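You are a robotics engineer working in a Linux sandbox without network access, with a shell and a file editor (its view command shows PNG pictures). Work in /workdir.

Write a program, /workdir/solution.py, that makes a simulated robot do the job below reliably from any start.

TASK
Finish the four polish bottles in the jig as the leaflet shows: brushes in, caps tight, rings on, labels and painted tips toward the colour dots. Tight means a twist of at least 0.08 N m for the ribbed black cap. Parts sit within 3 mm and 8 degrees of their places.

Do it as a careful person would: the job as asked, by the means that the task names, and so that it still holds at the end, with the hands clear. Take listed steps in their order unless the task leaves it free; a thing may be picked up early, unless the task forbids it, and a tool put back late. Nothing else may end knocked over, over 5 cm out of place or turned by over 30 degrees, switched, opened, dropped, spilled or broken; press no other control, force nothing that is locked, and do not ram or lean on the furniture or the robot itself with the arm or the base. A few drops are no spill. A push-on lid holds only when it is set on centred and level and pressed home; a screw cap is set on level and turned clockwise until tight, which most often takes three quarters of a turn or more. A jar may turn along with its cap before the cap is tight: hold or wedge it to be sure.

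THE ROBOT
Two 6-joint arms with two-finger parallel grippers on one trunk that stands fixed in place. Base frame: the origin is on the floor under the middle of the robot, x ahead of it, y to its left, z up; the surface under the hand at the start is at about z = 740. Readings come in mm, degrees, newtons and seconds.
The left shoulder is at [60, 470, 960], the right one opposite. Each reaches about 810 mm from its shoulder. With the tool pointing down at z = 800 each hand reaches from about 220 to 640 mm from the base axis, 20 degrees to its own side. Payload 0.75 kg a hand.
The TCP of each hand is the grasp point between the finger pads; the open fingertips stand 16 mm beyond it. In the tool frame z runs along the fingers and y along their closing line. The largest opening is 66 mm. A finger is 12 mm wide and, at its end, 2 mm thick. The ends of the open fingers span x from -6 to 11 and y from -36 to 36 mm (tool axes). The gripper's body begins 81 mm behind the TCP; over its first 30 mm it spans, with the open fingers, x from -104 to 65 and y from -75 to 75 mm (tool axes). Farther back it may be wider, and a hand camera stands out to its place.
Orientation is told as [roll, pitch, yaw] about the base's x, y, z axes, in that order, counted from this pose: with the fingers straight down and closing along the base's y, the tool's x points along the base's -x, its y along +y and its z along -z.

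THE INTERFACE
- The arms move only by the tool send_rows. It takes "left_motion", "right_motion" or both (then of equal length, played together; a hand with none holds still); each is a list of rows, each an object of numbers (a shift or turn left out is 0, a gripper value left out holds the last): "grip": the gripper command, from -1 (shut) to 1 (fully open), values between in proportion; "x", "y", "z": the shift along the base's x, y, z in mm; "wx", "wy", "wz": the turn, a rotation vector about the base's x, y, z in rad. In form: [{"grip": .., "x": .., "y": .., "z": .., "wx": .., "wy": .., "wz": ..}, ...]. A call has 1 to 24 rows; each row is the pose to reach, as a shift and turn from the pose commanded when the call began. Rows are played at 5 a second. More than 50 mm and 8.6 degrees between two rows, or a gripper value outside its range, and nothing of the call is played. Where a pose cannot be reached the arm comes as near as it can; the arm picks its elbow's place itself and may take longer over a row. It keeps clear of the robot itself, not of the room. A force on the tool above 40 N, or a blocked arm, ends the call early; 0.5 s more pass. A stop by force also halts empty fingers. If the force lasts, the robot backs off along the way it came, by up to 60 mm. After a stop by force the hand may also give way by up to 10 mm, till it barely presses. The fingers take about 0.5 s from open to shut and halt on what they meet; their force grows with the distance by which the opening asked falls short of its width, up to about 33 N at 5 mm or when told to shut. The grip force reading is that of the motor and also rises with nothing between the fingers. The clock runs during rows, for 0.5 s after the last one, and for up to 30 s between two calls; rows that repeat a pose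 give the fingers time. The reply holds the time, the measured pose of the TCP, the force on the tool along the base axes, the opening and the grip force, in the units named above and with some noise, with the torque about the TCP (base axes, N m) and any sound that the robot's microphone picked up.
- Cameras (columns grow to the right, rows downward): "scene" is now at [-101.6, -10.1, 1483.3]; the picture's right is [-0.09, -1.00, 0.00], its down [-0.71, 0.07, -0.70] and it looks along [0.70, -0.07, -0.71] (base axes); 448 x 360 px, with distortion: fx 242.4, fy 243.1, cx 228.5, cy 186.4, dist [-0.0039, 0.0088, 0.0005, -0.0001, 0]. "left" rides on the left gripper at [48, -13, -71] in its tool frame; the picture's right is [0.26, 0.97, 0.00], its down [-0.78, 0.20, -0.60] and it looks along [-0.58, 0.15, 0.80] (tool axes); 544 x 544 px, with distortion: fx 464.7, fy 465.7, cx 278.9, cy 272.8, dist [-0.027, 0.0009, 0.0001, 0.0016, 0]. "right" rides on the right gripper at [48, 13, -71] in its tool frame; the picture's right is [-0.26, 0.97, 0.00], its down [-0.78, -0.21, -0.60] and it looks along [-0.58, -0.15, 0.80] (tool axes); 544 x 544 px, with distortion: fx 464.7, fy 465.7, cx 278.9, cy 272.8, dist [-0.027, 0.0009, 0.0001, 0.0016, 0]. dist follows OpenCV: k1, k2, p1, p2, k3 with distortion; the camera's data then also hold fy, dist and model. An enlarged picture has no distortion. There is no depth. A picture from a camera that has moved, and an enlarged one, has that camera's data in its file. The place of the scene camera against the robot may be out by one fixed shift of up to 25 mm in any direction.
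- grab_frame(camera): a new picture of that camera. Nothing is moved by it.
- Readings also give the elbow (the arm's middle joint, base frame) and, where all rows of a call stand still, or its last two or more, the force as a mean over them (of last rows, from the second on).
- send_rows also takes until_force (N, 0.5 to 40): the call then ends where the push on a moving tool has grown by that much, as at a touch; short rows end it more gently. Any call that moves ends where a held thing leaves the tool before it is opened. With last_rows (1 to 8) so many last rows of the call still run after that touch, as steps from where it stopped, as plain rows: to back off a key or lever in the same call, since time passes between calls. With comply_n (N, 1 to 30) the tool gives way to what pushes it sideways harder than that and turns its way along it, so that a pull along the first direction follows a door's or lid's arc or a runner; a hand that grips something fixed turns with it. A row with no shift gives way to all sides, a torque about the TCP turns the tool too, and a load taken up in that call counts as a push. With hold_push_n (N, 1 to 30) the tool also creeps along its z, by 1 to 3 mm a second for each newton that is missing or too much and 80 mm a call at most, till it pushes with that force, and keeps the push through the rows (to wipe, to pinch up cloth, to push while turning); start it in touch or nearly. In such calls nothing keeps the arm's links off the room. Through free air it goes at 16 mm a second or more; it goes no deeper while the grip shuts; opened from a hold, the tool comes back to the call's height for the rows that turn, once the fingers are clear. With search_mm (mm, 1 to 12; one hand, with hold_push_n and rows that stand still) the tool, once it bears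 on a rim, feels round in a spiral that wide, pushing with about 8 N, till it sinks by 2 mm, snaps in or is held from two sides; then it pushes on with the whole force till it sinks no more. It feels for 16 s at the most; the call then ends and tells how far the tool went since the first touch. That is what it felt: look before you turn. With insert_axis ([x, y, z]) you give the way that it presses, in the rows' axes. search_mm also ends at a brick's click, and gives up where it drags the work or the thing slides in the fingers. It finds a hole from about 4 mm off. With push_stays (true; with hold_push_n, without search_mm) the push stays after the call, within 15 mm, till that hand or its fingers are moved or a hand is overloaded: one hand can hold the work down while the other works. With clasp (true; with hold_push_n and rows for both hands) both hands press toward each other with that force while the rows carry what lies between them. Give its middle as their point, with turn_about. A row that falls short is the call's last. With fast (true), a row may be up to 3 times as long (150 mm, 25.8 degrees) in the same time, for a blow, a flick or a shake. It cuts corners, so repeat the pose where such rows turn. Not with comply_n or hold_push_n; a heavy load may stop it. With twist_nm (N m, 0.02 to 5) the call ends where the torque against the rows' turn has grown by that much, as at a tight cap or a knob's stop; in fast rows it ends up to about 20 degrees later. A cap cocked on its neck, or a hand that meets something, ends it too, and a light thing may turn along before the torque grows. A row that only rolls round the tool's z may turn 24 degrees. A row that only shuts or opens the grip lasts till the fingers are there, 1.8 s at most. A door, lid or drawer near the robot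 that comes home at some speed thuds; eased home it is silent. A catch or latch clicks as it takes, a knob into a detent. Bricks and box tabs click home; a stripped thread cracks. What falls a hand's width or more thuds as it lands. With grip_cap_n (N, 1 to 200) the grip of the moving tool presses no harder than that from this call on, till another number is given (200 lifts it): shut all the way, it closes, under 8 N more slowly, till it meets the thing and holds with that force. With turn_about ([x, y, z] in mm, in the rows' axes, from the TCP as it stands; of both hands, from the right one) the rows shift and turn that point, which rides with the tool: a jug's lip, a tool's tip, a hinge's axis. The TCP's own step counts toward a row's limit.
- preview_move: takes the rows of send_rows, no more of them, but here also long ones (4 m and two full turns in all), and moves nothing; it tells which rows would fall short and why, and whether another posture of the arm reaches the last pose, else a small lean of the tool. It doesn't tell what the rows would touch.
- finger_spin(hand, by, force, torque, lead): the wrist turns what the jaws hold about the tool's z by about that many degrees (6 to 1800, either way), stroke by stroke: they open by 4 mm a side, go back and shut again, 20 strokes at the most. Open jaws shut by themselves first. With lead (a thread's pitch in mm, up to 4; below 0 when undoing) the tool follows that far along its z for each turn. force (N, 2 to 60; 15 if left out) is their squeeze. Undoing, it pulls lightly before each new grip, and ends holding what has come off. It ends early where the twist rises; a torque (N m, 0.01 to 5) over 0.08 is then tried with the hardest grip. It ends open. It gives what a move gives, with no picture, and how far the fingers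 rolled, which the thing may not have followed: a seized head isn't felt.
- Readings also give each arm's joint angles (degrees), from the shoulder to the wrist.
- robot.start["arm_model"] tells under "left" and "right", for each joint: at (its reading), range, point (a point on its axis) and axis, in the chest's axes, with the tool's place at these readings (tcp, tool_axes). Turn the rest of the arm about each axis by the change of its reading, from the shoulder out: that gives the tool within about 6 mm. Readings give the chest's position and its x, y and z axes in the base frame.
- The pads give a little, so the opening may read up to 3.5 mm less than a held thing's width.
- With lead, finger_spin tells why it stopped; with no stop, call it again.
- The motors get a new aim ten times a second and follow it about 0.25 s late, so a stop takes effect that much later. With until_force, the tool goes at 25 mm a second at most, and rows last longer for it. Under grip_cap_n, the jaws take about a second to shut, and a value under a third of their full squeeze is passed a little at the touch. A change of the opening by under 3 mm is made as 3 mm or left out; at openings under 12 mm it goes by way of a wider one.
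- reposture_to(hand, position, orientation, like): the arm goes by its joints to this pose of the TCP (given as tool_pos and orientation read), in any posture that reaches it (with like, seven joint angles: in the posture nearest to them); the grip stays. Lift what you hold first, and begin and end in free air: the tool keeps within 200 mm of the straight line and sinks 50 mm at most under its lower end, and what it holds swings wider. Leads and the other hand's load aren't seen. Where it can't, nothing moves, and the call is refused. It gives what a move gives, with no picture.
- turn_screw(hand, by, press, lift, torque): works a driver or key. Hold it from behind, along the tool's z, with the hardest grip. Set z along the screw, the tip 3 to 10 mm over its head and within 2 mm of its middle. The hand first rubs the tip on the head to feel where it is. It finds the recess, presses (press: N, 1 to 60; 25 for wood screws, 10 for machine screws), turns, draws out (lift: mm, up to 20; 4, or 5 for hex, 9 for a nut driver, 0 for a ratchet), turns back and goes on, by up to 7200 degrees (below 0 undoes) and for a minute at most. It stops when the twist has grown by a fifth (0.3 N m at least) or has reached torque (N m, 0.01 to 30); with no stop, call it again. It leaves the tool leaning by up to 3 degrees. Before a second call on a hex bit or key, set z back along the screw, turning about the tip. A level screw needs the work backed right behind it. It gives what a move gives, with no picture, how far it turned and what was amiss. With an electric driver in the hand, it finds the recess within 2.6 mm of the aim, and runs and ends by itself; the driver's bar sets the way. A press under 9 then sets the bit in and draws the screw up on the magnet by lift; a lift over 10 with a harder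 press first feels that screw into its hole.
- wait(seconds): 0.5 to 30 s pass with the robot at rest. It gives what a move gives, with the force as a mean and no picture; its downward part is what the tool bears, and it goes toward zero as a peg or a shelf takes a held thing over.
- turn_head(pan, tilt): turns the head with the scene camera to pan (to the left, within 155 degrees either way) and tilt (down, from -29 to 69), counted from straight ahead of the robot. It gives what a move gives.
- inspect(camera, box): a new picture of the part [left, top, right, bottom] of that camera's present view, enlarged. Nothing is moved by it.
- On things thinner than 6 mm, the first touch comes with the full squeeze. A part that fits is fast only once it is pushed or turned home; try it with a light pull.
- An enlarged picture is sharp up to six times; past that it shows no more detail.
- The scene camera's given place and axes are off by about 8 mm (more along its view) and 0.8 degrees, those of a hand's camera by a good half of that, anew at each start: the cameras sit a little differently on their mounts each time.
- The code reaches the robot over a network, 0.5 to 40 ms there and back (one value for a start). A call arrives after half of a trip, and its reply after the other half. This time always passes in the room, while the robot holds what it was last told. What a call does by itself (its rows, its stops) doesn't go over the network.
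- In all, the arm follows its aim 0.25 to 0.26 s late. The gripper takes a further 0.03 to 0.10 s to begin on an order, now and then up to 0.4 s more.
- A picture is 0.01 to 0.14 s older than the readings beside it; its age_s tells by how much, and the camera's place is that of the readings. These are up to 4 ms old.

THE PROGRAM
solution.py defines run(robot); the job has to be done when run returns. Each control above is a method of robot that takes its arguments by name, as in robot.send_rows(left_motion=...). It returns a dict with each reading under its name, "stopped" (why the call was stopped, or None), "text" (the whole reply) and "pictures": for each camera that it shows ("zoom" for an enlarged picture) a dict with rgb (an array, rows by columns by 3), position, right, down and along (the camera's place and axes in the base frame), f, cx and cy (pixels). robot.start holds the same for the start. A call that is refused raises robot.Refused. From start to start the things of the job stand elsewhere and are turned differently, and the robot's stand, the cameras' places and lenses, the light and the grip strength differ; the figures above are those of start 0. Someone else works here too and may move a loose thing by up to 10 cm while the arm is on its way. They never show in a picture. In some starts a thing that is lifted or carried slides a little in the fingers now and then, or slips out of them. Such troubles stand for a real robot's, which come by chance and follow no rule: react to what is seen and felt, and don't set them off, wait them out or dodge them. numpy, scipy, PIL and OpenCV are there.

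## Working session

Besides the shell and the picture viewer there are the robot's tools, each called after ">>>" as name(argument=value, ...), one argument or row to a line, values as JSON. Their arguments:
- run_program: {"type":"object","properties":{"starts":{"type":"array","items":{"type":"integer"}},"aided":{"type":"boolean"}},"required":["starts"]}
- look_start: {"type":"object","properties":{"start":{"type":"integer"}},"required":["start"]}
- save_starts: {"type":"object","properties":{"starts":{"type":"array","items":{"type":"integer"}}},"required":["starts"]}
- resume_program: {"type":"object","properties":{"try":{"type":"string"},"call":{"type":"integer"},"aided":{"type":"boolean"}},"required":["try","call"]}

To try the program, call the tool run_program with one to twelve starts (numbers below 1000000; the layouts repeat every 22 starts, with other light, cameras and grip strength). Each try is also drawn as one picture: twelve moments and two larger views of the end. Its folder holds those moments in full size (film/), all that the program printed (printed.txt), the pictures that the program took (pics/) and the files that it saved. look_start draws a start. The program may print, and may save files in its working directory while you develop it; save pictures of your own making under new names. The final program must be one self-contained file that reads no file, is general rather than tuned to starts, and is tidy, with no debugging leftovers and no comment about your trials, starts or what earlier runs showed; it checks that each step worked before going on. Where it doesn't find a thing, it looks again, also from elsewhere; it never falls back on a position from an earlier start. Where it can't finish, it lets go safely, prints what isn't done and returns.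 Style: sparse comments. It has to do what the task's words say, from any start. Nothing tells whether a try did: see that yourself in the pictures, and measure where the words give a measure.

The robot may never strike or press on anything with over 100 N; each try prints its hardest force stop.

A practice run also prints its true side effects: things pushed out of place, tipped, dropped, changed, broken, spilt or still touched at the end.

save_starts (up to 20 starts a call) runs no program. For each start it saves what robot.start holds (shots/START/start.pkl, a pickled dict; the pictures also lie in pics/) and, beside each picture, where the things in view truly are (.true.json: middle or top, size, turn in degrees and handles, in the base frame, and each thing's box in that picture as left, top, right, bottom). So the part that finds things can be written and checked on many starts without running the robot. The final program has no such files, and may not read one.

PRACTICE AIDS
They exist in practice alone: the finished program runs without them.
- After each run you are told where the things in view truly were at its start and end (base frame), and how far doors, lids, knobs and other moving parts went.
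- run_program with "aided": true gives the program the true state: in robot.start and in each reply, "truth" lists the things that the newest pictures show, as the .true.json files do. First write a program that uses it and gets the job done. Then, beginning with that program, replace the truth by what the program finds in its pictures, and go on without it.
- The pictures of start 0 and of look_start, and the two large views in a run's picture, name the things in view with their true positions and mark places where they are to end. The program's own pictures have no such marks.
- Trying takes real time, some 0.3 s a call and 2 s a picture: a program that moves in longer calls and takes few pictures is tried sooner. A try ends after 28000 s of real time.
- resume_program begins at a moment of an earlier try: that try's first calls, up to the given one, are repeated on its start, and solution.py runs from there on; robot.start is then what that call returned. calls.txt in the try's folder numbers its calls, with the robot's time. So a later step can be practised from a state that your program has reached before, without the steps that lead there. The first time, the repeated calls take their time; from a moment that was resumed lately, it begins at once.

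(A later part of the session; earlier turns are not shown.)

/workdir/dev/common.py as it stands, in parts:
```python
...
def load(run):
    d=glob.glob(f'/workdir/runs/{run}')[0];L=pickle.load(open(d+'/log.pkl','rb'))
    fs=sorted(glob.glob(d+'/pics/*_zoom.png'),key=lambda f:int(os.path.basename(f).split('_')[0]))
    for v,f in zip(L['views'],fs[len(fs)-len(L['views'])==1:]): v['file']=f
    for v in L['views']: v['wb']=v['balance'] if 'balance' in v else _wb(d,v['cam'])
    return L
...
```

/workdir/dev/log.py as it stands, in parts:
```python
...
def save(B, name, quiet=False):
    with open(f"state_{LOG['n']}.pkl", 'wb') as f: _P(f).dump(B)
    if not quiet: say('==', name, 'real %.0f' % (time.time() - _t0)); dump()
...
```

>>> run_program(
  starts=[2303,2305,2306,2308,2309,2311,2313,2314,2316,2317,2319,2323],
)

```text
start 2303: the program ran to its end; ended at 2568 s after 1695 calls; force stops 0; side effects: none; picture: runs/070_start2303/film.png
truly, at the start (base frame, mm): capping jig middle [532.0, 67.0, 752.0], turned 42.0 degrees; square pink bottle middle [649.0, 202.0, 754.0], turned -71.0 degrees; pink swatch ring middle [542.0, 348.0, 753.0], turned -90.0 degrees; square teal bottle middle [493.0, 257.0, 772.0], turned -142.0 degrees; bottle brush middle [543.0, -209.0, 778.0], turned -90.0 degrees; teal swatch ring middle [668.0, 397.0, 748.0], turned 177.0 degrees; square purple bottle middle [703.0, 288.0, 772.0], turned -120.0 degrees; bottle brush middle [609.0, -209.0, 778.0], turned -90.0 degrees; purple swatch ring middle [477.0, 343.0, 753.0], turned 26.0 degrees; square orange bottle middle [563.0, 263.0, 772.0], turned 79.0 degrees; bottle brush middle [675.0, -209.0, 778.0], turned -90.0 degrees; orange swatch ring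 middle [625.0, 326.0, 753.0], turned -17.0 degrees; ribbed black cap middle [434.0, -180.0, 756.0], turned 140.0 degrees; ribbed black cap middle [550.0, -302.0, 758.0], turned 94.0 degrees; ribbed black cap middle [501.0, -279.0, 758.0], turned 46.0 degrees; brush board middle [576.0, -245.0, 765.0], turned -90.0 degrees
truly, at the end (base frame, mm): capping jig middle [532.0, 69.0, 752.0], turned 42.0 degrees; square pink bottle middle [450.0, -2.0, 773.0], turned 42.0 degrees; pink swatch ring middle [457.0, -10.0, 790.0], turned 43.0 degrees; square teal bottle middle [503.0, 47.0, 773.0], turned 42.0 degrees; teal swatch ring middle [509.0, 38.0, 790.0], turned 40.0 degrees; square purple bottle middle [556.0, 95.0, 773.0], turned 42.0 degrees; purple swatch ring middle [563.0, 87.0, 790.0], turned 43.0 degrees; square orange bottle middle [609.0, 144.0, 773.0], turned 42.0 degrees; orange swatch ring middle [616.0, 136.0, 790.0], turned 44.0 degrees; ribbed black cap middle [450.0, -2.0, 803.0], turned -17.0 degrees; ribbed black cap middle [609.0, 144.0, 803.0], turned -106.0 degrees; ribbed black cap middle [503.0, 47.0, 803.0], turned -60.0 degrees; ribbed black cap middle [556.0, 95.0, 803.0], turned -107.0 degrees; black powder jar middle [446.0, -490.0, 761.0], turned -90.0 degrees; purple powder jar middle [446.0, -555.0, 761.0], turned -90.0 degrees; yellow powder jar middle [511.0, -490.0, 761.0], turned -90.0 degrees
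All four bottles are finished.

start 2305: the program ran to its end; ended at 2281 s after 1456 calls; force stops 0; side effects: none; picture: runs/070_start2305/film.png
truly, at the start (base frame, mm): capping jig middle [567.0, 20.0, 752.0], turned 147.0 degrees; square pink bottle middle [670.0, 274.0, 772.0], turned -5.0 degrees; bottle brush middle [477.0, -209.0, 778.0], turned -90.0 degrees; pink swatch ring middle [590.0, 391.0, 751.0], turned -93.0 degrees; square teal bottle middle [610.0, 263.0, 772.0], turned -131.0 degrees; bottle brush middle [543.0, -209.0, 778.0], turned -90.0 degrees; teal swatch ring middle [707.0, 363.0, 756.0], turned -80.0 degrees; square purple bottle middle [561.0, 199.0, 754.0], turned -174.0 degrees; bottle brush middle [609.0, -209.0, 778.0], turned -90.0 degrees; purple swatch ring middle [525.0, 323.0, 753.0], turned 109.0 degrees; square orange bottle middle [502.0, 241.0, 772.0], turned -173.0 degrees; bottle brush middle [675.0, -209.0, 778.0], turned -90.0 degrees; orange swatch ring middle [608.0, 348.0, 753.0], turned -90.0 degrees; ribbed black cap middle [458.0, -292.0, 758.0], turned 135.0 degrees; ribbed black cap middle [508.0, -178.0, 758.0], turned -66.0 degrees; ribbed black cap middle [609.0, -281.0, 766.0], turned -90.0 degrees
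truly, at the end (base frame, mm): capping jig middle [562.0, 29.0, 752.0], turned 147.0 degrees; square pink bottle middle [650.0, -32.0, 773.0], turned 147.0 degrees; pink swatch ring middle [655.0, -23.0, 790.0], turned 149.0 degrees; square teal bottle middle [590.0, 7.0, 773.0], turned 147.0 degrees; teal swatch ring middle [595.0, 17.0, 790.0], turned 148.0 degrees; square purple bottle middle [529.0, 46.0, 773.0], turned 147.0 degrees; purple swatch ring middle [534.0, 56.0, 790.0], turned 146.0 degrees; square orange bottle middle [469.0, 85.0, 773.0], turned 147.0 degrees; orange swatch ring middle [473.0, 94.0, 790.0], turned 147.0 degrees; ribbed black cap middle [650.0, -32.0, 803.0], turned -172.0 degrees; ribbed black cap middle [590.0, 7.0, 803.0], turned 10.0 degrees; ribbed black cap middle [529.0, 46.0, 803.0], turned -4.0 degrees; ribbed black cap middle [469.0, 85.0, 803.0], turned 57.0 degrees; black powder jar middle [446.0, -490.0, 761.0], turned -90.0 degrees; purple powder jar middle [446.0, -555.0, 761.0], turned -90.0 degrees; yellow powder jar middle [511.0, -490.0, 761.0], turned -90.0 degrees
All four bottles are finished.

start 2306: the program ran to its end; ended at 2846 s after 1868 calls; force stops 0; side effects: none; picture: runs/070_start2306/film.png
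truly, at the start (base frame, mm): capping jig middle [593.0, 189.0, 752.0], turned 2.0 degrees; square pink bottle middle [630.0, 441.0, 768.0], turned 135.0 degrees; pink swatch ring middle [551.0, 429.0, 750.0], turned 93.0 degrees; square teal bottle middle [607.0, 335.0, 772.0], turned -121.0 degrees; bottle brush middle [593.0, -159.0, 778.0], turned -90.0 degrees; teal swatch ring middle [659.0, 356.0, 753.0], turned 3.0 degrees; square purple bottle middle [734.0, 281.0, 772.0], turned -21.0 degrees; bottle brush middle [659.0, -159.0, 778.0], turned -90.0 degrees; purple swatch ring middle [530.0, 382.0, 753.0], turned -87.0 degrees; square orange bottle middle [625.0, 277.0, 772.0], turned 97.0 degrees; bottle brush middle [725.0, -159.0, 778.0], turned -90.0 degrees; orange swatch ring middle [530.0, 329.0, 753.0], turned -65.0 degrees; ribbed black cap middle [518.0, -121.0, 757.0], turned 118.0 degrees; ribbed black cap middle [564.0, -251.0, 758.0], turned 156.0 degrees; ribbed black cap middle [465.0, -244.0, 750.0], turned -159.0 degrees; ribbed black cap middle [551.0, -194.0, 758.0], turned 104.0 degrees
truly, at the end (base frame, mm): capping jig middle [588.0, 201.0, 752.0], turned 7.0 degrees; square pink bottle middle [479.0, 190.0, 773.0], turned 7.0 degrees; pink swatch ring middle [479.0, 179.0, 790.0], turned 6.0 degrees; square teal bottle middle [551.0, 199.0, 773.0], turned 7.0 degrees; teal swatch ring middle [551.0, 189.0, 790.0], turned 7.0 degrees; square purple bottle middle [622.0, 209.0, 773.0], turned 7.0 degrees; purple swatch ring middle [622.0, 198.0, 790.0], turned 5.0 degrees; square orange bottle middle [694.0, 218.0, 773.0], turned 7.0 degrees; orange swatch ring middle [694.0, 207.0, 790.0], turned 7.0 degrees; ribbed black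 cap middle [694.0, 218.0, 803.0], turned -77.0 degrees; ribbed black cap middle [551.0, 199.0, 803.0], turned -97.0 degrees; ribbed black cap middle [479.0, 190.0, 803.0], turned 127.0 degrees; ribbed black cap middle [622.0, 209.0, 803.0], turned -165.0 degrees; black powder jar middle [496.0, -440.0, 761.0], turned -90.0 degrees; purple powder jar middle [496.0, -505.0, 761.0], turned -90.0 degrees; yellow powder jar middle [561.0, -440.0, 761.0], turned -90.0 degrees
All four bottles are finished.

start 2308: the program ran to its end; ended at 2427 s after 1555 calls; force stops 0; side effects: none; picture: runs/070_start2308/film.png
truly, at the start (base frame, mm): capping jig middle [544.0, 99.0, 752.0], turned -39.0 degrees; square pink bottle middle [669.0, 300.0, 772.0], turned -144.0 degrees; bottle brush middle [477.0, -209.0, 778.0], turned -90.0 degrees; pink swatch ring middle [539.0, 378.0, 753.0], turned -101.0 degrees; square teal bottle middle [477.0, 272.0, 772.0], turned -90.0 degrees; bottle brush middle [543.0, -209.0, 778.0], turned -90.0 degrees; teal swatch ring middle [656.0, 371.0, 753.0], turned 4.0 degrees; square purple bottle middle [731.0, 253.0, 765.0], turned 91.0 degrees; bottle brush middle [609.0, -209.0, 778.0], turned -90.0 degrees; purple swatch ring middle [478.0, 327.0, 753.0], turned 175.0 degrees; square orange bottle middle [543.0, 272.0, 772.0], turned -90.0 degrees; bottle brush middle [675.0, -209.0, 778.0], turned -90.0 degrees; orange swatch ring middle [608.0, 374.0, 753.0], turned -6.0 degrees; ribbed black cap middle [453.0, -243.0, 758.0], turned 22.0 degrees; ribbed black cap middle [561.0, -366.0, 750.0], turned 142.0 degrees; ribbed black cap middle [483.0, -179.0, 758.0], turned -67.0 degrees
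truly, at the end (base frame, mm): capping jig middle [533.0, 94.0, 752.0], turned -40.0 degrees; square pink bottle middle [452.0, 164.0, 773.0], turned -40.0 degrees; pink swatch ring middle [446.0, 155.0, 790.0], turned -37.0 degrees; square teal bottle middle [508.0, 118.0, 773.0], turned -40.0 degrees; teal swatch ring middle [501.0, 109.0, 790.0], turned -37.0 degrees; square purple bottle middle [562.0, 73.0, 773.0], turned -40.0 degrees; purple swatch ring middle [555.0, 64.0, 790.0], turned -40.0 degrees; square orange bottle middle [617.0, 27.0, 773.0], turned -40.0 degrees; orange swatch ring middle [610.0, 19.0, 790.0], turned -43.0 degrees; ribbed black cap middle [452.0, 164.0, 803.0], turned -70.0 degrees; ribbed black cap middle [508.0, 118.0, 803.0], turned -61.0 degrees; ribbed black cap middle [617.0, 27.0, 803.0], turned 155.0 degrees; ribbed black cap middle [562.0, 73.0, 803.0], turned 4.0 degrees; black powder jar middle [446.0, -490.0, 761.0], turned -90.0 degrees; purple powder jar middle [446.0, -555.0, 761.0], turned -90.0 degrees; yellow powder jar middle [511.0, -490.0, 761.0], turned -90.0 degrees
All four bottles are finished.

start 2309: the program ran to its end; ended at 2454 s after 1596 calls; force stops 0; side effects: none; picture: runs/070_start2309/film.png
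truly, at the start (base frame, mm): capping jig middle [578.0, 59.0, 752.0], turned 82.0 degrees; square pink bottle middle [574.0, 284.0, 772.0], turned -4.0 degrees; bottle brush middle [477.0, -209.0, 778.0], turned -90.0 degrees; pink swatch ring middle [542.0, 348.0, 753.0], turned -90.0 degrees; square teal bottle middle [477.0, 272.0, 772.0], turned -90.0 degrees; bottle brush middle [543.0, -209.0, 778.0], turned -90.0 degrees; teal swatch ring middle [692.0, 364.0, 753.0], turned 14.0 degrees; square purple bottle middle [633.0, 257.0, 772.0], turned 114.0 degrees; bottle brush middle [609.0, -209.0, 778.0], turned -90.0 degrees; purple swatch ring middle [476.0, 348.0, 753.0], turned -90.0 degrees; square orange bottle middle [525.0, 242.0, 772.0], turned -164.0 degrees; bottle brush middle [675.0, -209.0, 778.0], turned -90.0 degrees; orange swatch ring middle [643.0, 352.0, 753.0], turned -178.0 degrees; ribbed black cap middle [515.0, -338.0, 750.0], turned -46.0 degrees; ribbed black cap middle [419.0, -209.0, 750.0], turned -176.0 degrees; ribbed black cap middle [412.0, -263.0, 750.0], turned -156.0 degrees
truly, at the end (base frame, mm): capping jig middle [575.0, 57.0, 752.0], turned 80.0 degrees; square pink bottle middle [554.0, -48.0, 773.0], turned 80.0 degrees; pink swatch ring middle [564.0, -50.0, 790.0], turned 78.0 degrees; square teal bottle middle [566.0, 23.0, 773.0], turned 80.0 degrees; teal swatch ring middle [576.0, 21.0, 790.0], turned 80.0 degrees; square purple bottle middle [578.0, 93.0, 773.0], turned 80.0 degrees; purple swatch ring middle [588.0, 91.0, 790.0], turned 80.0 degrees; square orange bottle middle [590.0, 164.0, 773.0], turned 80.0 degrees; orange swatch ring middle [600.0, 161.0, 790.0], turned 80.0 degrees; ribbed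 black cap middle [578.0, 93.0, 803.0], turned 67.0 degrees; ribbed black cap middle [554.0, -48.0, 803.0], turned 17.0 degrees; ribbed black cap middle [590.0, 164.0, 803.0], turned -83.0 degrees; black powder jar middle [446.0, -490.0, 761.0], turned -90.0 degrees; purple powder jar middle [446.0, -555.0, 761.0], turned -90.0 degrees; yellow powder jar middle [511.0, -490.0, 761.0], turned -90.0 degrees; beige powder jar middle [511.0, -555.0, 761.0], turned -90.0 degrees
All four bottles are finished.

start 2311: the program ran to its end; ended at 2690 s after 1747 calls; force stops 0; side effects: none; picture: runs/070_start2311/film.png
truly, at the start (base frame, mm): capping jig middle [538.0, 131.0, 752.0], turned 13.0 degrees; square pink bottle middle [609.0, 272.0, 772.0], turned -90.0 degrees; pink swatch ring middle [542.0, 348.0, 753.0], turned -90.0 degrees; square teal bottle middle [477.0, 272.0, 772.0], turned -90.0 degrees; bottle brush middle [543.0, -209.0, 778.0], turned -90.0 degrees; teal swatch ring middle [686.0, 370.0, 753.0], turned 0.0 degrees; square purple bottle middle [669.0, 243.0, 772.0], turned -24.0 degrees; bottle brush middle [609.0, -209.0, 778.0], turned -90.0 degrees; purple swatch ring middle [476.0, 348.0, 753.0], turned -90.0 degrees; square orange bottle middle [543.0, 272.0, 772.0], turned -90.0 degrees; bottle brush middle [675.0, -209.0, 778.0], turned -90.0 degrees; orange swatch ring middle [608.0, 348.0, 753.0], turned -90.0 degrees; ribbed black cap middle [496.0, -156.0, 754.0], turned 46.0 degrees; ribbed black cap middle [427.0, -161.0, 750.0], turned 153.0 degrees; ribbed black cap middle [459.0, -338.0, 750.0], turned -56.0 degrees; ribbed black cap middle [498.0, -295.0, 758.0], turned 150.0 degrees
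truly, at the end (base frame, mm): capping jig middle [541.0, 137.0, 752.0], turned 15.0 degrees; square pink bottle middle [435.0, 111.0, 773.0], turned 15.0 degrees; pink swatch ring middle [438.0, 100.0, 790.0], turned 16.0 degrees; square teal bottle middle [505.0, 131.0, 773.0], turned 15.0 degrees; teal swatch ring middle [506.0, 120.0, 790.0], turned 14.0 degrees; square purple bottle middle [574.0, 150.0, 773.0], turned 15.0 degrees; purple swatch ring middle [575.0, 139.0, 790.0], turned 12.0 degrees; square orange bottle middle [643.0, 169.0, 773.0], turned 15.0 degrees; orange swatch ring middle [645.0, 159.0, 790.0], turned 13.0 degrees; ribbed black cap middle [643.0, 169.0, 803.0], turned -143.0 degrees; ribbed black cap middle [574.0, 150.0, 803.0], turned -31.0 degrees; ribbed black cap middle [435.0, 111.0, 803.0], turned 120.0 degrees; ribbed black cap middle [505.0, 131.0, 803.0], turned -90.0 degrees; black powder jar middle [446.0, -490.0, 761.0], turned -90.0 degrees; purple powder jar middle [446.0, -555.0, 761.0], turned -90.0 degrees; yellow powder jar middle [511.0, -490.0, 761.0], turned -90.0 degrees
All four bottles are finished.

start 2313: the program ran to its end; ended at 2566 s after 1657 calls; force stops 0; side effects: none; picture: runs/070_start2313/film.png
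truly, at the start (base frame, mm): capping jig middle [566.0, 30.0, 752.0], turned -90.0 degrees; square pink bottle middle [526.0, 223.0, 769.0], turned -46.0 degrees; bottle brush middle [477.0, -209.0, 778.0], turned -90.0 degrees; pink swatch ring middle [551.0, 301.0, 753.0], turned -105.0 degrees; square teal bottle middle [476.0, 293.0, 772.0], turned 149.0 degrees; bottle brush middle [543.0, -209.0, 778.0], turned -90.0 degrees; teal swatch ring middle [674.0, 348.0, 753.0], turned -90.0 degrees; square purple bottle middle [630.0, 297.0, 772.0], turned -136.0 degrees; bottle brush middle [609.0, -209.0, 778.0], turned -90.0 degrees; purple swatch ring middle [477.0, 364.0, 753.0], turned -95.0 degrees; square orange bottle middle [648.0, 203.0, 754.0], turned -142.0 degrees; bottle brush middle [675.0, -209.0, 778.0], turned -90.0 degrees; orange swatch ring middle [575.0, 400.0, 747.0], turned -176.0 degrees; ribbed black cap middle [544.0, -291.0, 758.0], turned -129.0 degrees; ribbed black cap middle [398.0, -200.0, 750.0], turned -2.0 degrees; ribbed black cap middle [483.0, -264.0, 758.0], turned 65.0 degrees
truly, at the end (base frame, mm): capping jig middle [571.0, 25.0, 752.0], turned -84.0 degrees; square pink bottle middle [563.0, 132.0, 773.0], turned -84.0 degrees; pink swatch ring middle [552.0, 130.0, 790.0], turned -81.0 degrees; square teal bottle middle [570.0, 61.0, 773.0], turned -84.0 degrees; teal swatch ring middle [559.0, 58.0, 790.0], turned -82.0 degrees; square purple bottle middle [578.0, -11.0, 773.0], turned -84.0 degrees; purple swatch ring middle [567.0, -11.0, 790.0], turned -85.0 degrees; square orange bottle middle [586.0, -82.0, 773.0], turned -84.0 degrees; orange swatch ring middle [575.0, -82.0, 790.0], turned -85.0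 degrees; ribbed black cap middle [578.0, -11.0, 803.0], turned -55.0 degrees; ribbed black cap middle [563.0, 132.0, 803.0], turned 159.0 degrees; ribbed black cap middle [570.0, 61.0, 803.0], turned -65.0 degrees; ribbed black cap middle [586.0, -82.0, 803.0], turned 137.0 degrees; black powder jar middle [446.0, -490.0, 761.0], turned -90.0 degrees; purple powder jar middle [446.0, -555.0, 761.0], turned -90.0 degrees; yellow powder jar middle [511.0, -490.0, 761.0], turned -90.0 degrees
All four bottles are finished.

start 2314: the program ran to its end; ended at 2734 s after 1793 calls; force stops 0; side effects: none; picture: runs/070_start2314/film.png
truly, at the start (base frame, mm): capping jig middle [544.0, -64.0, 752.0], turned -171.0 degrees; square pink bottle middle [485.0, 290.0, 772.0], turned -171.0 degrees; bottle brush middle [477.0, -209.0, 778.0], turned -90.0 degrees; pink swatch ring middle [487.0, 232.0, 753.0], turned -11.0 degrees; square teal bottle middle [577.0, 420.0, 754.0], turned -106.0 degrees; bottle brush middle [543.0, -209.0, 778.0], turned -90.0 degrees; teal swatch ring middle [593.0, 311.0, 753.0], turned 27.0 degrees; square purple bottle middle [529.0, 308.0, 772.0], turned -92.0 degrees; bottle brush middle [609.0, -209.0, 778.0], turned -90.0 degrees; purple swatch ring middle [476.0, 348.0, 753.0], turned -90.0 degrees; square orange bottle middle [624.0, 221.0, 768.0], turned 142.0 degrees; bottle brush middle [675.0, -209.0, 778.0], turned -90.0 degrees; orange swatch ring middle [690.0, 278.0, 753.0], turned -25.0 degrees; ribbed black cap middle [495.0, -252.0, 758.0], turned 85.0 degrees; ribbed black cap middle [398.0, -271.0, 750.0], turned -23.0 degrees; ribbed black cap middle [555.0, -324.0, 755.0], turned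 -59.0 degrees
truly, at the end (base frame, mm): capping jig middle [538.0, -67.0, 752.0], turned -166.0 degrees; square pink bottle middle [643.0, -44.0, 773.0], turned -166.0 degrees; pink swatch ring middle [639.0, -34.0, 790.0], turned -166.0 degrees; square teal bottle middle [573.0, -61.0, 773.0], turned -166.0 degrees; teal swatch ring middle [570.0, -51.0, 790.0], turned -166.0 degrees; square purple bottle middle [503.0, -78.0, 773.0], turned -166.0 degrees; purple swatch ring middle [499.0, -68.0, 790.0], turned -165.0 degrees; square orange bottle middle [433.0, -96.0, 773.0], turned -166.0 degrees; orange swatch ring middle [430.0, -86.0, 790.0], turned -166.0 degrees; ribbed black cap middle [573.0, -61.0, 803.0], turned 29.0 degrees; ribbed black cap middle [433.0, -96.0, 803.0], turned 59.0 degrees; ribbed black cap middle [503.0, -78.0, 803.0], turned 114.0 degrees; black powder jar middle [446.0, -490.0, 761.0], turned -90.0 degrees; purple powder jar middle [446.0, -555.0, 761.0], turned -90.0 degrees; yellow powder jar middle [511.0, -490.0, 761.0], turned -90.0 degrees; beige powder jar middle [511.0, -555.0, 761.0], turned -90.0 degrees
All four bottles are finished.

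start 2316: the program ran to its end; ended at 2604 s after 1731 calls; force stops 0; side effects: none; picture: runs/070_start2316/film.png
truly, at the start (base frame, mm): capping jig middle [566.0, -39.0, 752.0], turned -6.0 degrees; square pink bottle middle [645.0, 267.0, 772.0], turned 3.0 degrees; pink swatch ring middle [542.0, 348.0, 753.0], turned -90.0 degrees; square teal bottle middle [466.0, 195.0, 754.0], turned -99.0 degrees; bottle brush middle [543.0, -209.0, 778.0], turned -90.0 degrees; teal swatch ring middle [635.0, 395.0, 749.0], turned 108.0 degrees; square purple bottle middle [705.0, 300.0, 772.0], turned 171.0 degrees; bottle brush middle [609.0, -209.0, 778.0], turned -90.0 degrees; purple swatch ring middle [476.0, 348.0, 753.0], turned -90.0 degrees; square orange bottle middle [707.0, 354.0, 772.0], turned 112.0 degrees; bottle brush middle [675.0, -209.0, 778.0], turned -90.0 degrees; orange swatch ring middle [554.0, 290.0, 753.0], turned 142.0 degrees; ribbed black cap middle [532.0, -367.0, 750.0], turned 108.0 degrees; ribbed black cap middle [531.0, -170.0, 757.0], turned 84.0 degrees; ribbed black cap middle [448.0, -244.0, 758.0], turned -89.0 degrees; ribbed black cap middle [530.0, -278.0, 758.0], turned 157.0 degrees
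truly, at the end (base frame, mm): capping jig middle [570.0, -39.0, 752.0], turned 3.0 degrees; square pink bottle middle [462.0, -42.0, 773.0], turned 3.0 degrees; pink swatch ring middle [461.0, -52.0, 790.0], turned 1.0 degrees; square teal bottle middle [534.0, -37.0, 773.0], turned 3.0 degrees; teal swatch ring middle [533.0, -48.0, 790.0], turned 1.0 degrees; square purple bottle middle [606.0, -34.0, 773.0], turned 3.0 degrees; purple swatch ring middle [605.0, -44.0, 790.0], turned 0.0 degrees; square orange bottle middle [677.0, -30.0, 773.0], turned 3.0 degrees; orange swatch ring middle [676.0, -40.0, 790.0], turned -1.0 degrees; ribbed black cap middle [534.0, -37.0, 803.0], turned 169.0 degrees; ribbed black cap middle [677.0, -30.0, 803.0], turned 173.0 degrees; ribbed black cap middle [462.0, -42.0, 803.0], turned 51.0 degrees; ribbed black cap middle [606.0, -34.0, 803.0], turned -124.0 degrees; black powder jar middle [446.0, -490.0, 761.0], turned -90.0 degrees; purple powder jar middle [446.0, -555.0, 761.0], turned -90.0 degrees; yellow powder jar middle [511.0, -490.0, 761.0], turned -90.0 degrees
All four bottles are finished.

start 2317: the program ran to its end; ended at 2723 s after 1719 calls; force stops 0; side effects: none; picture: runs/070_start2317/film.png
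truly, at the start (base frame, mm): capping jig middle [548.0, -37.0, 752.0], turned 168.0 degrees; square pink bottle middle [620.0, 267.0, 772.0], turned -88.0 degrees; bottle brush middle [477.0, -209.0, 778.0], turned -90.0 degrees; pink swatch ring middle [628.0, 226.0, 751.0], turned 89.0 degrees; square teal bottle middle [488.0, 263.0, 772.0], turned -88.0 degrees; bottle brush middle [543.0, -209.0, 778.0], turned -90.0 degrees; teal swatch ring middle [704.0, 275.0, 753.0], turned 8.0 degrees; square purple bottle middle [562.0, 312.0, 772.0], turned 131.0 degrees; bottle brush middle [609.0, -209.0, 778.0], turned -90.0 degrees; purple swatch ring middle [494.0, 390.0, 747.0], turned -137.0 degrees; square orange bottle middle [554.0, 265.0, 772.0], turned -88.0 degrees; bottle brush middle [675.0, -209.0, 778.0], turned -90.0 degrees; orange swatch ring middle [580.0, 392.0, 748.0], turned 134.0 degrees; ribbed black cap middle [505.0, -294.0, 758.0], turned 21.0 degrees; ribbed black cap middle [563.0, -359.0, 750.0], turned 92.0 degrees; ribbed black cap middle [444.0, -286.0, 758.0], turned 4.0 degrees
truly, at the end (base frame, mm): capping jig middle [539.0, -32.0, 752.0], turned 168.0 degrees; square pink bottle middle [644.0, -57.0, 773.0], turned 168.0 degrees; square teal bottle middle [573.0, -42.0, 773.0], turned 168.0 degrees; teal swatch ring middle [575.0, -31.0, 790.0], turned 168.0 degrees; square purple bottle middle [503.0, -27.0, 773.0], turned 168.0 degrees; purple swatch ring middle [506.0, -16.0, 790.0], turned 170.0 degrees; square orange bottle middle [433.0, -12.0, 773.0], turned 168.0 degrees; orange swatch ring middle [436.0, -1.0, 790.0], turned 167.0 degrees; ribbed black cap middle [503.0, -27.0, 803.0], turned -26.0 degrees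; ribbed black cap middle [433.0, -12.0, 803.0], turned 95.0 degrees; ribbed black cap middle [573.0, -42.0, 803.0], turned 18.0 degrees; black powder jar middle [446.0, -490.0, 761.0], turned -90.0 degrees; purple powder jar middle [446.0, -555.0, 761.0], turned -90.0 degrees; yellow powder jar middle [511.0, -490.0, 761.0], turned -90.0 degrees; beige powder jar middle [511.0, -555.0, 761.0], turned -90.0 degrees; green lacquer bottle middle [576.0, -490.0, 774.0], turned -90.0 degrees
All four bottles are finished.

start 2319: the program ran to its end; ended at 2938 s after 1981 calls; force stops 0; side effects: none; picture: runs/070_start2319/film.png
truly, at the start (base frame, mm): capping jig middle [555.0, -5.0, 752.0], turned -131.0 degrees; square pink bottle middle [592.0, 262.0, 772.0], turned 151.0 degrees; bottle brush middle [477.0, -209.0, 778.0], turned -90.0 degrees; pink swatch ring middle [542.0, 348.0, 753.0], turned -90.0 degrees; square teal bottle middle [478.0, 315.0, 772.0], turned -142.0 degrees; bottle brush middle [543.0, -209.0, 778.0], turned -90.0 degrees; teal swatch ring middle [682.0, 376.0, 753.0], turned 150.0 degrees; square purple bottle middle [644.0, 192.0, 754.0], turned 175.0 degrees; bottle brush middle [609.0, -209.0, 778.0], turned -90.0 degrees; purple swatch ring middle [528.0, 392.0, 751.0], turned -94.0 degrees; square orange bottle middle [543.0, 272.0, 772.0], turned -90.0 degrees; bottle brush middle [675.0, -209.0, 778.0], turned -90.0 degrees; orange swatch ring middle [599.0, 331.0, 753.0], turned -172.0 degrees; ribbed black cap middle [520.0, -306.0, 758.0], turned 51.0 degrees; ribbed black cap middle [368.0, -200.0, 750.0], turned 169.0 degrees; ribbed black cap middle [609.0, -281.0, 766.0], turned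 -90.0 degrees
truly, at the end (base frame, mm): capping jig middle [551.0, -1.0, 752.0], turned -130.0 degrees; square pink bottle middle [622.0, 80.0, 773.0], turned -130.0 degrees; pink swatch ring middle [614.0, 86.0, 790.0], turned -130.0 degrees; square teal bottle middle [576.0, 25.0, 773.0], turned -130.0 degrees; teal swatch ring middle [567.0, 32.0, 790.0], turned -130.0 degrees; square purple bottle middle [530.0, -29.0, 773.0], turned -130.0 degrees; bottle brush middle [530.0, -29.0, 785.0], turned 140.0 degrees; purple swatch ring middle [528.0, 392.0, 751.0], turned -95.0 degrees; square orange bottle middle [484.0, -85.0, 773.0], turned -130.0 degrees; orange swatch ring middle [475.0, -76.0, 790.0], turned -131.0 degrees; ribbed black cap middle [576.0, 25.0, 803.0], turned -102.0 degrees; ribbed black cap middle [484.0, -85.0, 803.0], turned -130.0 degrees; ribbed black cap middle [622.0, 80.0, 803.0], turned -21.0 degrees; black powder jar middle [446.0, -490.0, 761.0], turned -90.0 degrees; purple powder jar middle [446.0, -555.0, 761.0], turned -90.0 degrees; yellow powder jar middle [511.0, -490.0, 761.0], turned -90.0 degrees
Not done (the ring does not sit right): cap of the purple place, ring of the purple place.

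start 2323: the program ran to its end; ended at 2685 s after 1758 calls; force stops 0; side effects: none; picture: runs/070_start2323/film.png
truly, at the start (base frame, mm): capping jig middle [524.0, 127.0, 752.0], turned -8.0 degrees; square pink bottle middle [584.0, 202.0, 754.0], turned 125.0 degrees; pink swatch ring middle [542.0, 348.0, 753.0], turned -90.0 degrees; square teal bottle middle [538.0, 288.0, 772.0], turned 167.0 degrees; bottle brush middle [543.0, -209.0, 778.0], turned -90.0 degrees; teal swatch ring middle [717.0, 378.0, 751.0], turned 170.0 degrees; square purple bottle middle [681.0, 202.0, 754.0], turned -84.0 degrees; bottle brush middle [609.0, -209.0, 778.0], turned -90.0 degrees; purple swatch ring middle [645.0, 363.0, 753.0], turned -40.0 degrees; square orange bottle middle [498.0, 219.0, 768.0], turned 141.0 degrees; bottle brush middle [675.0, -209.0, 778.0], turned -90.0 degrees; orange swatch ring middle [569.0, 396.0, 750.0], turned -89.0 degrees; ribbed black cap middle [477.0, -79.0, 750.0], turned 69.0 degrees; ribbed black cap middle [524.0, -243.0, 758.0], turned 173.0 degrees; ribbed black cap middle [510.0, -295.0, 758.0], turned 46.0 degrees; ribbed black cap middle [675.0, -281.0, 766.0], turned -90.0 degrees
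truly, at the end (base frame, mm): capping jig middle [519.0, 116.0, 752.0], turned -2.0 degrees; square pink bottle middle [411.0, 123.0, 773.0], turned -2.0 degrees; pink swatch ring middle [412.0, 112.0, 790.0], turned 1.0 degrees; square teal bottle middle [482.0, 121.0, 773.0], turned -2.0 degrees; teal swatch ring middle [482.0, 111.0, 790.0], turned -3.0 degrees; square purple bottle middle [554.0, 119.0, 773.0], turned -2.0 degrees; purple swatch ring middle [554.0, 109.0, 790.0], turned -2.0 degrees; square orange bottle middle [626.0, 116.0, 773.0], turned -2.0 degrees; orange swatch ring middle [625.0, 106.0, 790.0], turned -2.0 degrees; ribbed black cap middle [554.0, 119.0, 803.0], turned 72.0 degrees; ribbed black cap middle [482.0, 121.0, 803.0], turned -88.0 degrees; ribbed black cap middle [411.0, 123.0, 803.0], turned -138.0 degrees; ribbed black cap middle [626.0, 116.0, 803.0], turned -121.0 degrees; black powder jar middle [446.0, -490.0, 761.0], turned -90.0 degrees; purple powder jar middle [446.0, -555.0, 761.0], turned -90.0 degrees; yellow powder jar middle [511.0, -490.0, 761.0], turned -90.0 degrees
All four bottles are finished.
```

```bash
cd /workdir && python3 - <<'E'
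import glob,os,json
from PIL import Image, ImageDraw
def pics(d):
    fs=sorted(glob.glob(d+'/pics/*_zoom.png'),key=lambda f:int(os.path.basename(f).split('_')[0]))
    return [(int(os.path.basename(f).split('_')[0]),f) for f in fs]
P=pics('runs/070_start2319'); print(len(P),[n for n,_ in P])
sel=[p for p in P if p[0]>480][:72]
S=200
out=Image.new('RGB',(S*9,S*8)); dr=ImageDraw.Draw(out)
for k,(n,f) in enumerate(sel):
    x,y=S*(k%9),S*(k//9)
    out.paste(Image.open(f).resize((S,S)),(x,y)); dr.text((x+2,y+2),str(n),fill='yellow')
out.save('m1.png')
out=Image.new('RGB',(448*4,360*3)); dr=ImageDraw.Draw(out)
for k,d in enumerate(sorted(glob.glob('runs/070_*'))):
    n,f=[p for p in pics(d) if json.load(open(p[1][:-3]+'json'))['position'][2]>1400][-1]
    x,y=448*(k%4),360*(k//4)
    out.paste(Image.open(f).resize((448,360)),(x,y)); dr.text((x+2,y+2),f'{d[-4:]}:{n}',fill='yellow')
out.save('m2.png')
E
```

```text
476 [4, 5, 9, 11, 14, 19, 26, 28, 32, 35, 39, 40, 41, 42, 43, 44, 45, 49, 67, 68, 71, 89, 90, 94, 98, 100, 104, 106, 109, 113, 115, 118, 122, 135, 153, 155, 158, 160, 165, 176, 194, 196, 198, 202, 205, 206, 208, 212, 215, 225, 238, 240, 244, 252, 273, 277, 287, 307, 309, 312, 315, 325, 348, 352, 355, 357, 366, 386, 390, 392, 396, 404, 428, 430, 433, 435, 447, 469, 471, 473, 475, 484, 504, 619, 623, 625, 628, 637, 640, 641, 643, 646, 647, 649, 652, 653, 655, 666, 668, 670, 683, 717, 719, 720, 721, 722, 724, 727, 730, 731, 734, 744, 761, 881, 884, 887, 891, 892, 894, 896, 898, 907, 917, 927, 955, 1070, 1072, 1073, 1074, 1075, 1076, 1077, 1078, 1079, 1080, 1081, 1082, 1083, 1086, 1089, 1091, 1093, 1095, 1097, 1099, 1101, 1104, 1108, 1109, 1110, 1111, 1112, 1113, 1114, 1115, 1116, 1117, 1118, 1119, 1120, 1121, 1123, 1125, 1127, 1129, 1131, 1133, 1136, 1138, 1140, 1143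, 1146, 1149, 1152, 1154, 1157, 1159, 1162, 1165, 1168, 1170, 1172, 1174, 1176, 1178, 1181, 1183, 1185, 1189, 1190, 1191, 1192, 1193, 1194, 1195, 1196, 1197, 1198, 1199, 1200, 1201, 1202, 1204, 1207, 1209, 1211, 1213, 1215, 1217, 1219, 1221, 1223, 1225, 1227, 1229, 1231, 1233, 1235, 1237, 1240, 1244, 1247, 1250, 1252, 1254, 1256, 1258, 1260, 1262, 1264, 1266, 1268, 1270, 1271, 1272, 1273, 1274, 1275, 1276, 1277, 1278, 1279, 1280, 1281, 1283, 1285, 1286, 1289, 1291, 1292, 1293, 1294, 1295, 1296, 1297, 1298, 1299, 1300, 1301, 1302, 1304, 1306, 1307, 1310, 1312, 1313, 1314, 1315, 1316, 1317, 1318, 1319, 1320, 1321, 1322, 1323, 1325, 1327, 1328, 1329, 1330, 1331, 1332, 1333, 1334, 1335, 1336, 1337, 1338, 1339, 1340, 1342, 1344, 1346, 1349, 1352, 1354, 1357, 1359, 1361, 1364, 1367, 1370, 1372, 1374, 1376, 1378, 1380, 1383, 1384, 1385, 1386, 1387, 1388, 1389, 1390, 1391, 1392, 1393, 1394, 1395, 1396, 1398, 1400, 1402, 1404, 1406, 1408, 1410, 1412, 1414, 1417, 1419, 1421, 1423, 1425, 1428, 1430, 1432, 1434, 1436, 1438, 1440, 1442, 1446, 1447, 1448, 1449, 1450, 1451, 1452, 1453, 1454, 1455, 1456, 1457, 1458, 1459, 1461, 1463, 1465, 1467, 1469, 1471, 1473, 1475, 1477, 1479, 1482, 1484, 1487, 1490, 1493, 1495, 1499, 1501, 1504, 1506, 1508, 1510, 1512, 1514, 1516, 1518, 1520, 1522, 1524, 1527, 1530, 1531, 1532, 1533, 1534, 1535, 1536, 1537, 1538, 1539, 1540, 1541, 1543, 1545, 1546, 1549, 1551, 1552, 1553, 1554, 1555, 1556, 1557, 1558, 1559, 1560, 1561, 1562, 1564, 1566, 1567, 1569, 1572, 1574, 1582, 1615, 1617, 1618, 1620, 1622, 1625, 1634, 1664, 1691, 1693, 1695, 1698, 1710, 1731, 1736, 1749, 1751, 1752, 1753, 1754, 1755, 1758, 1794, 1795, 1797, 1801, 1803, 1806, 1897, 1898, 1900, 1902, 1906, 1910, 1943, 1944, 1947, 1949, 1953, 1957, 1971, 1975, 2016, 2017, 2019, 2021, 2025, 2029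, 2045, 2046, 2050, 2052, 2055]
```

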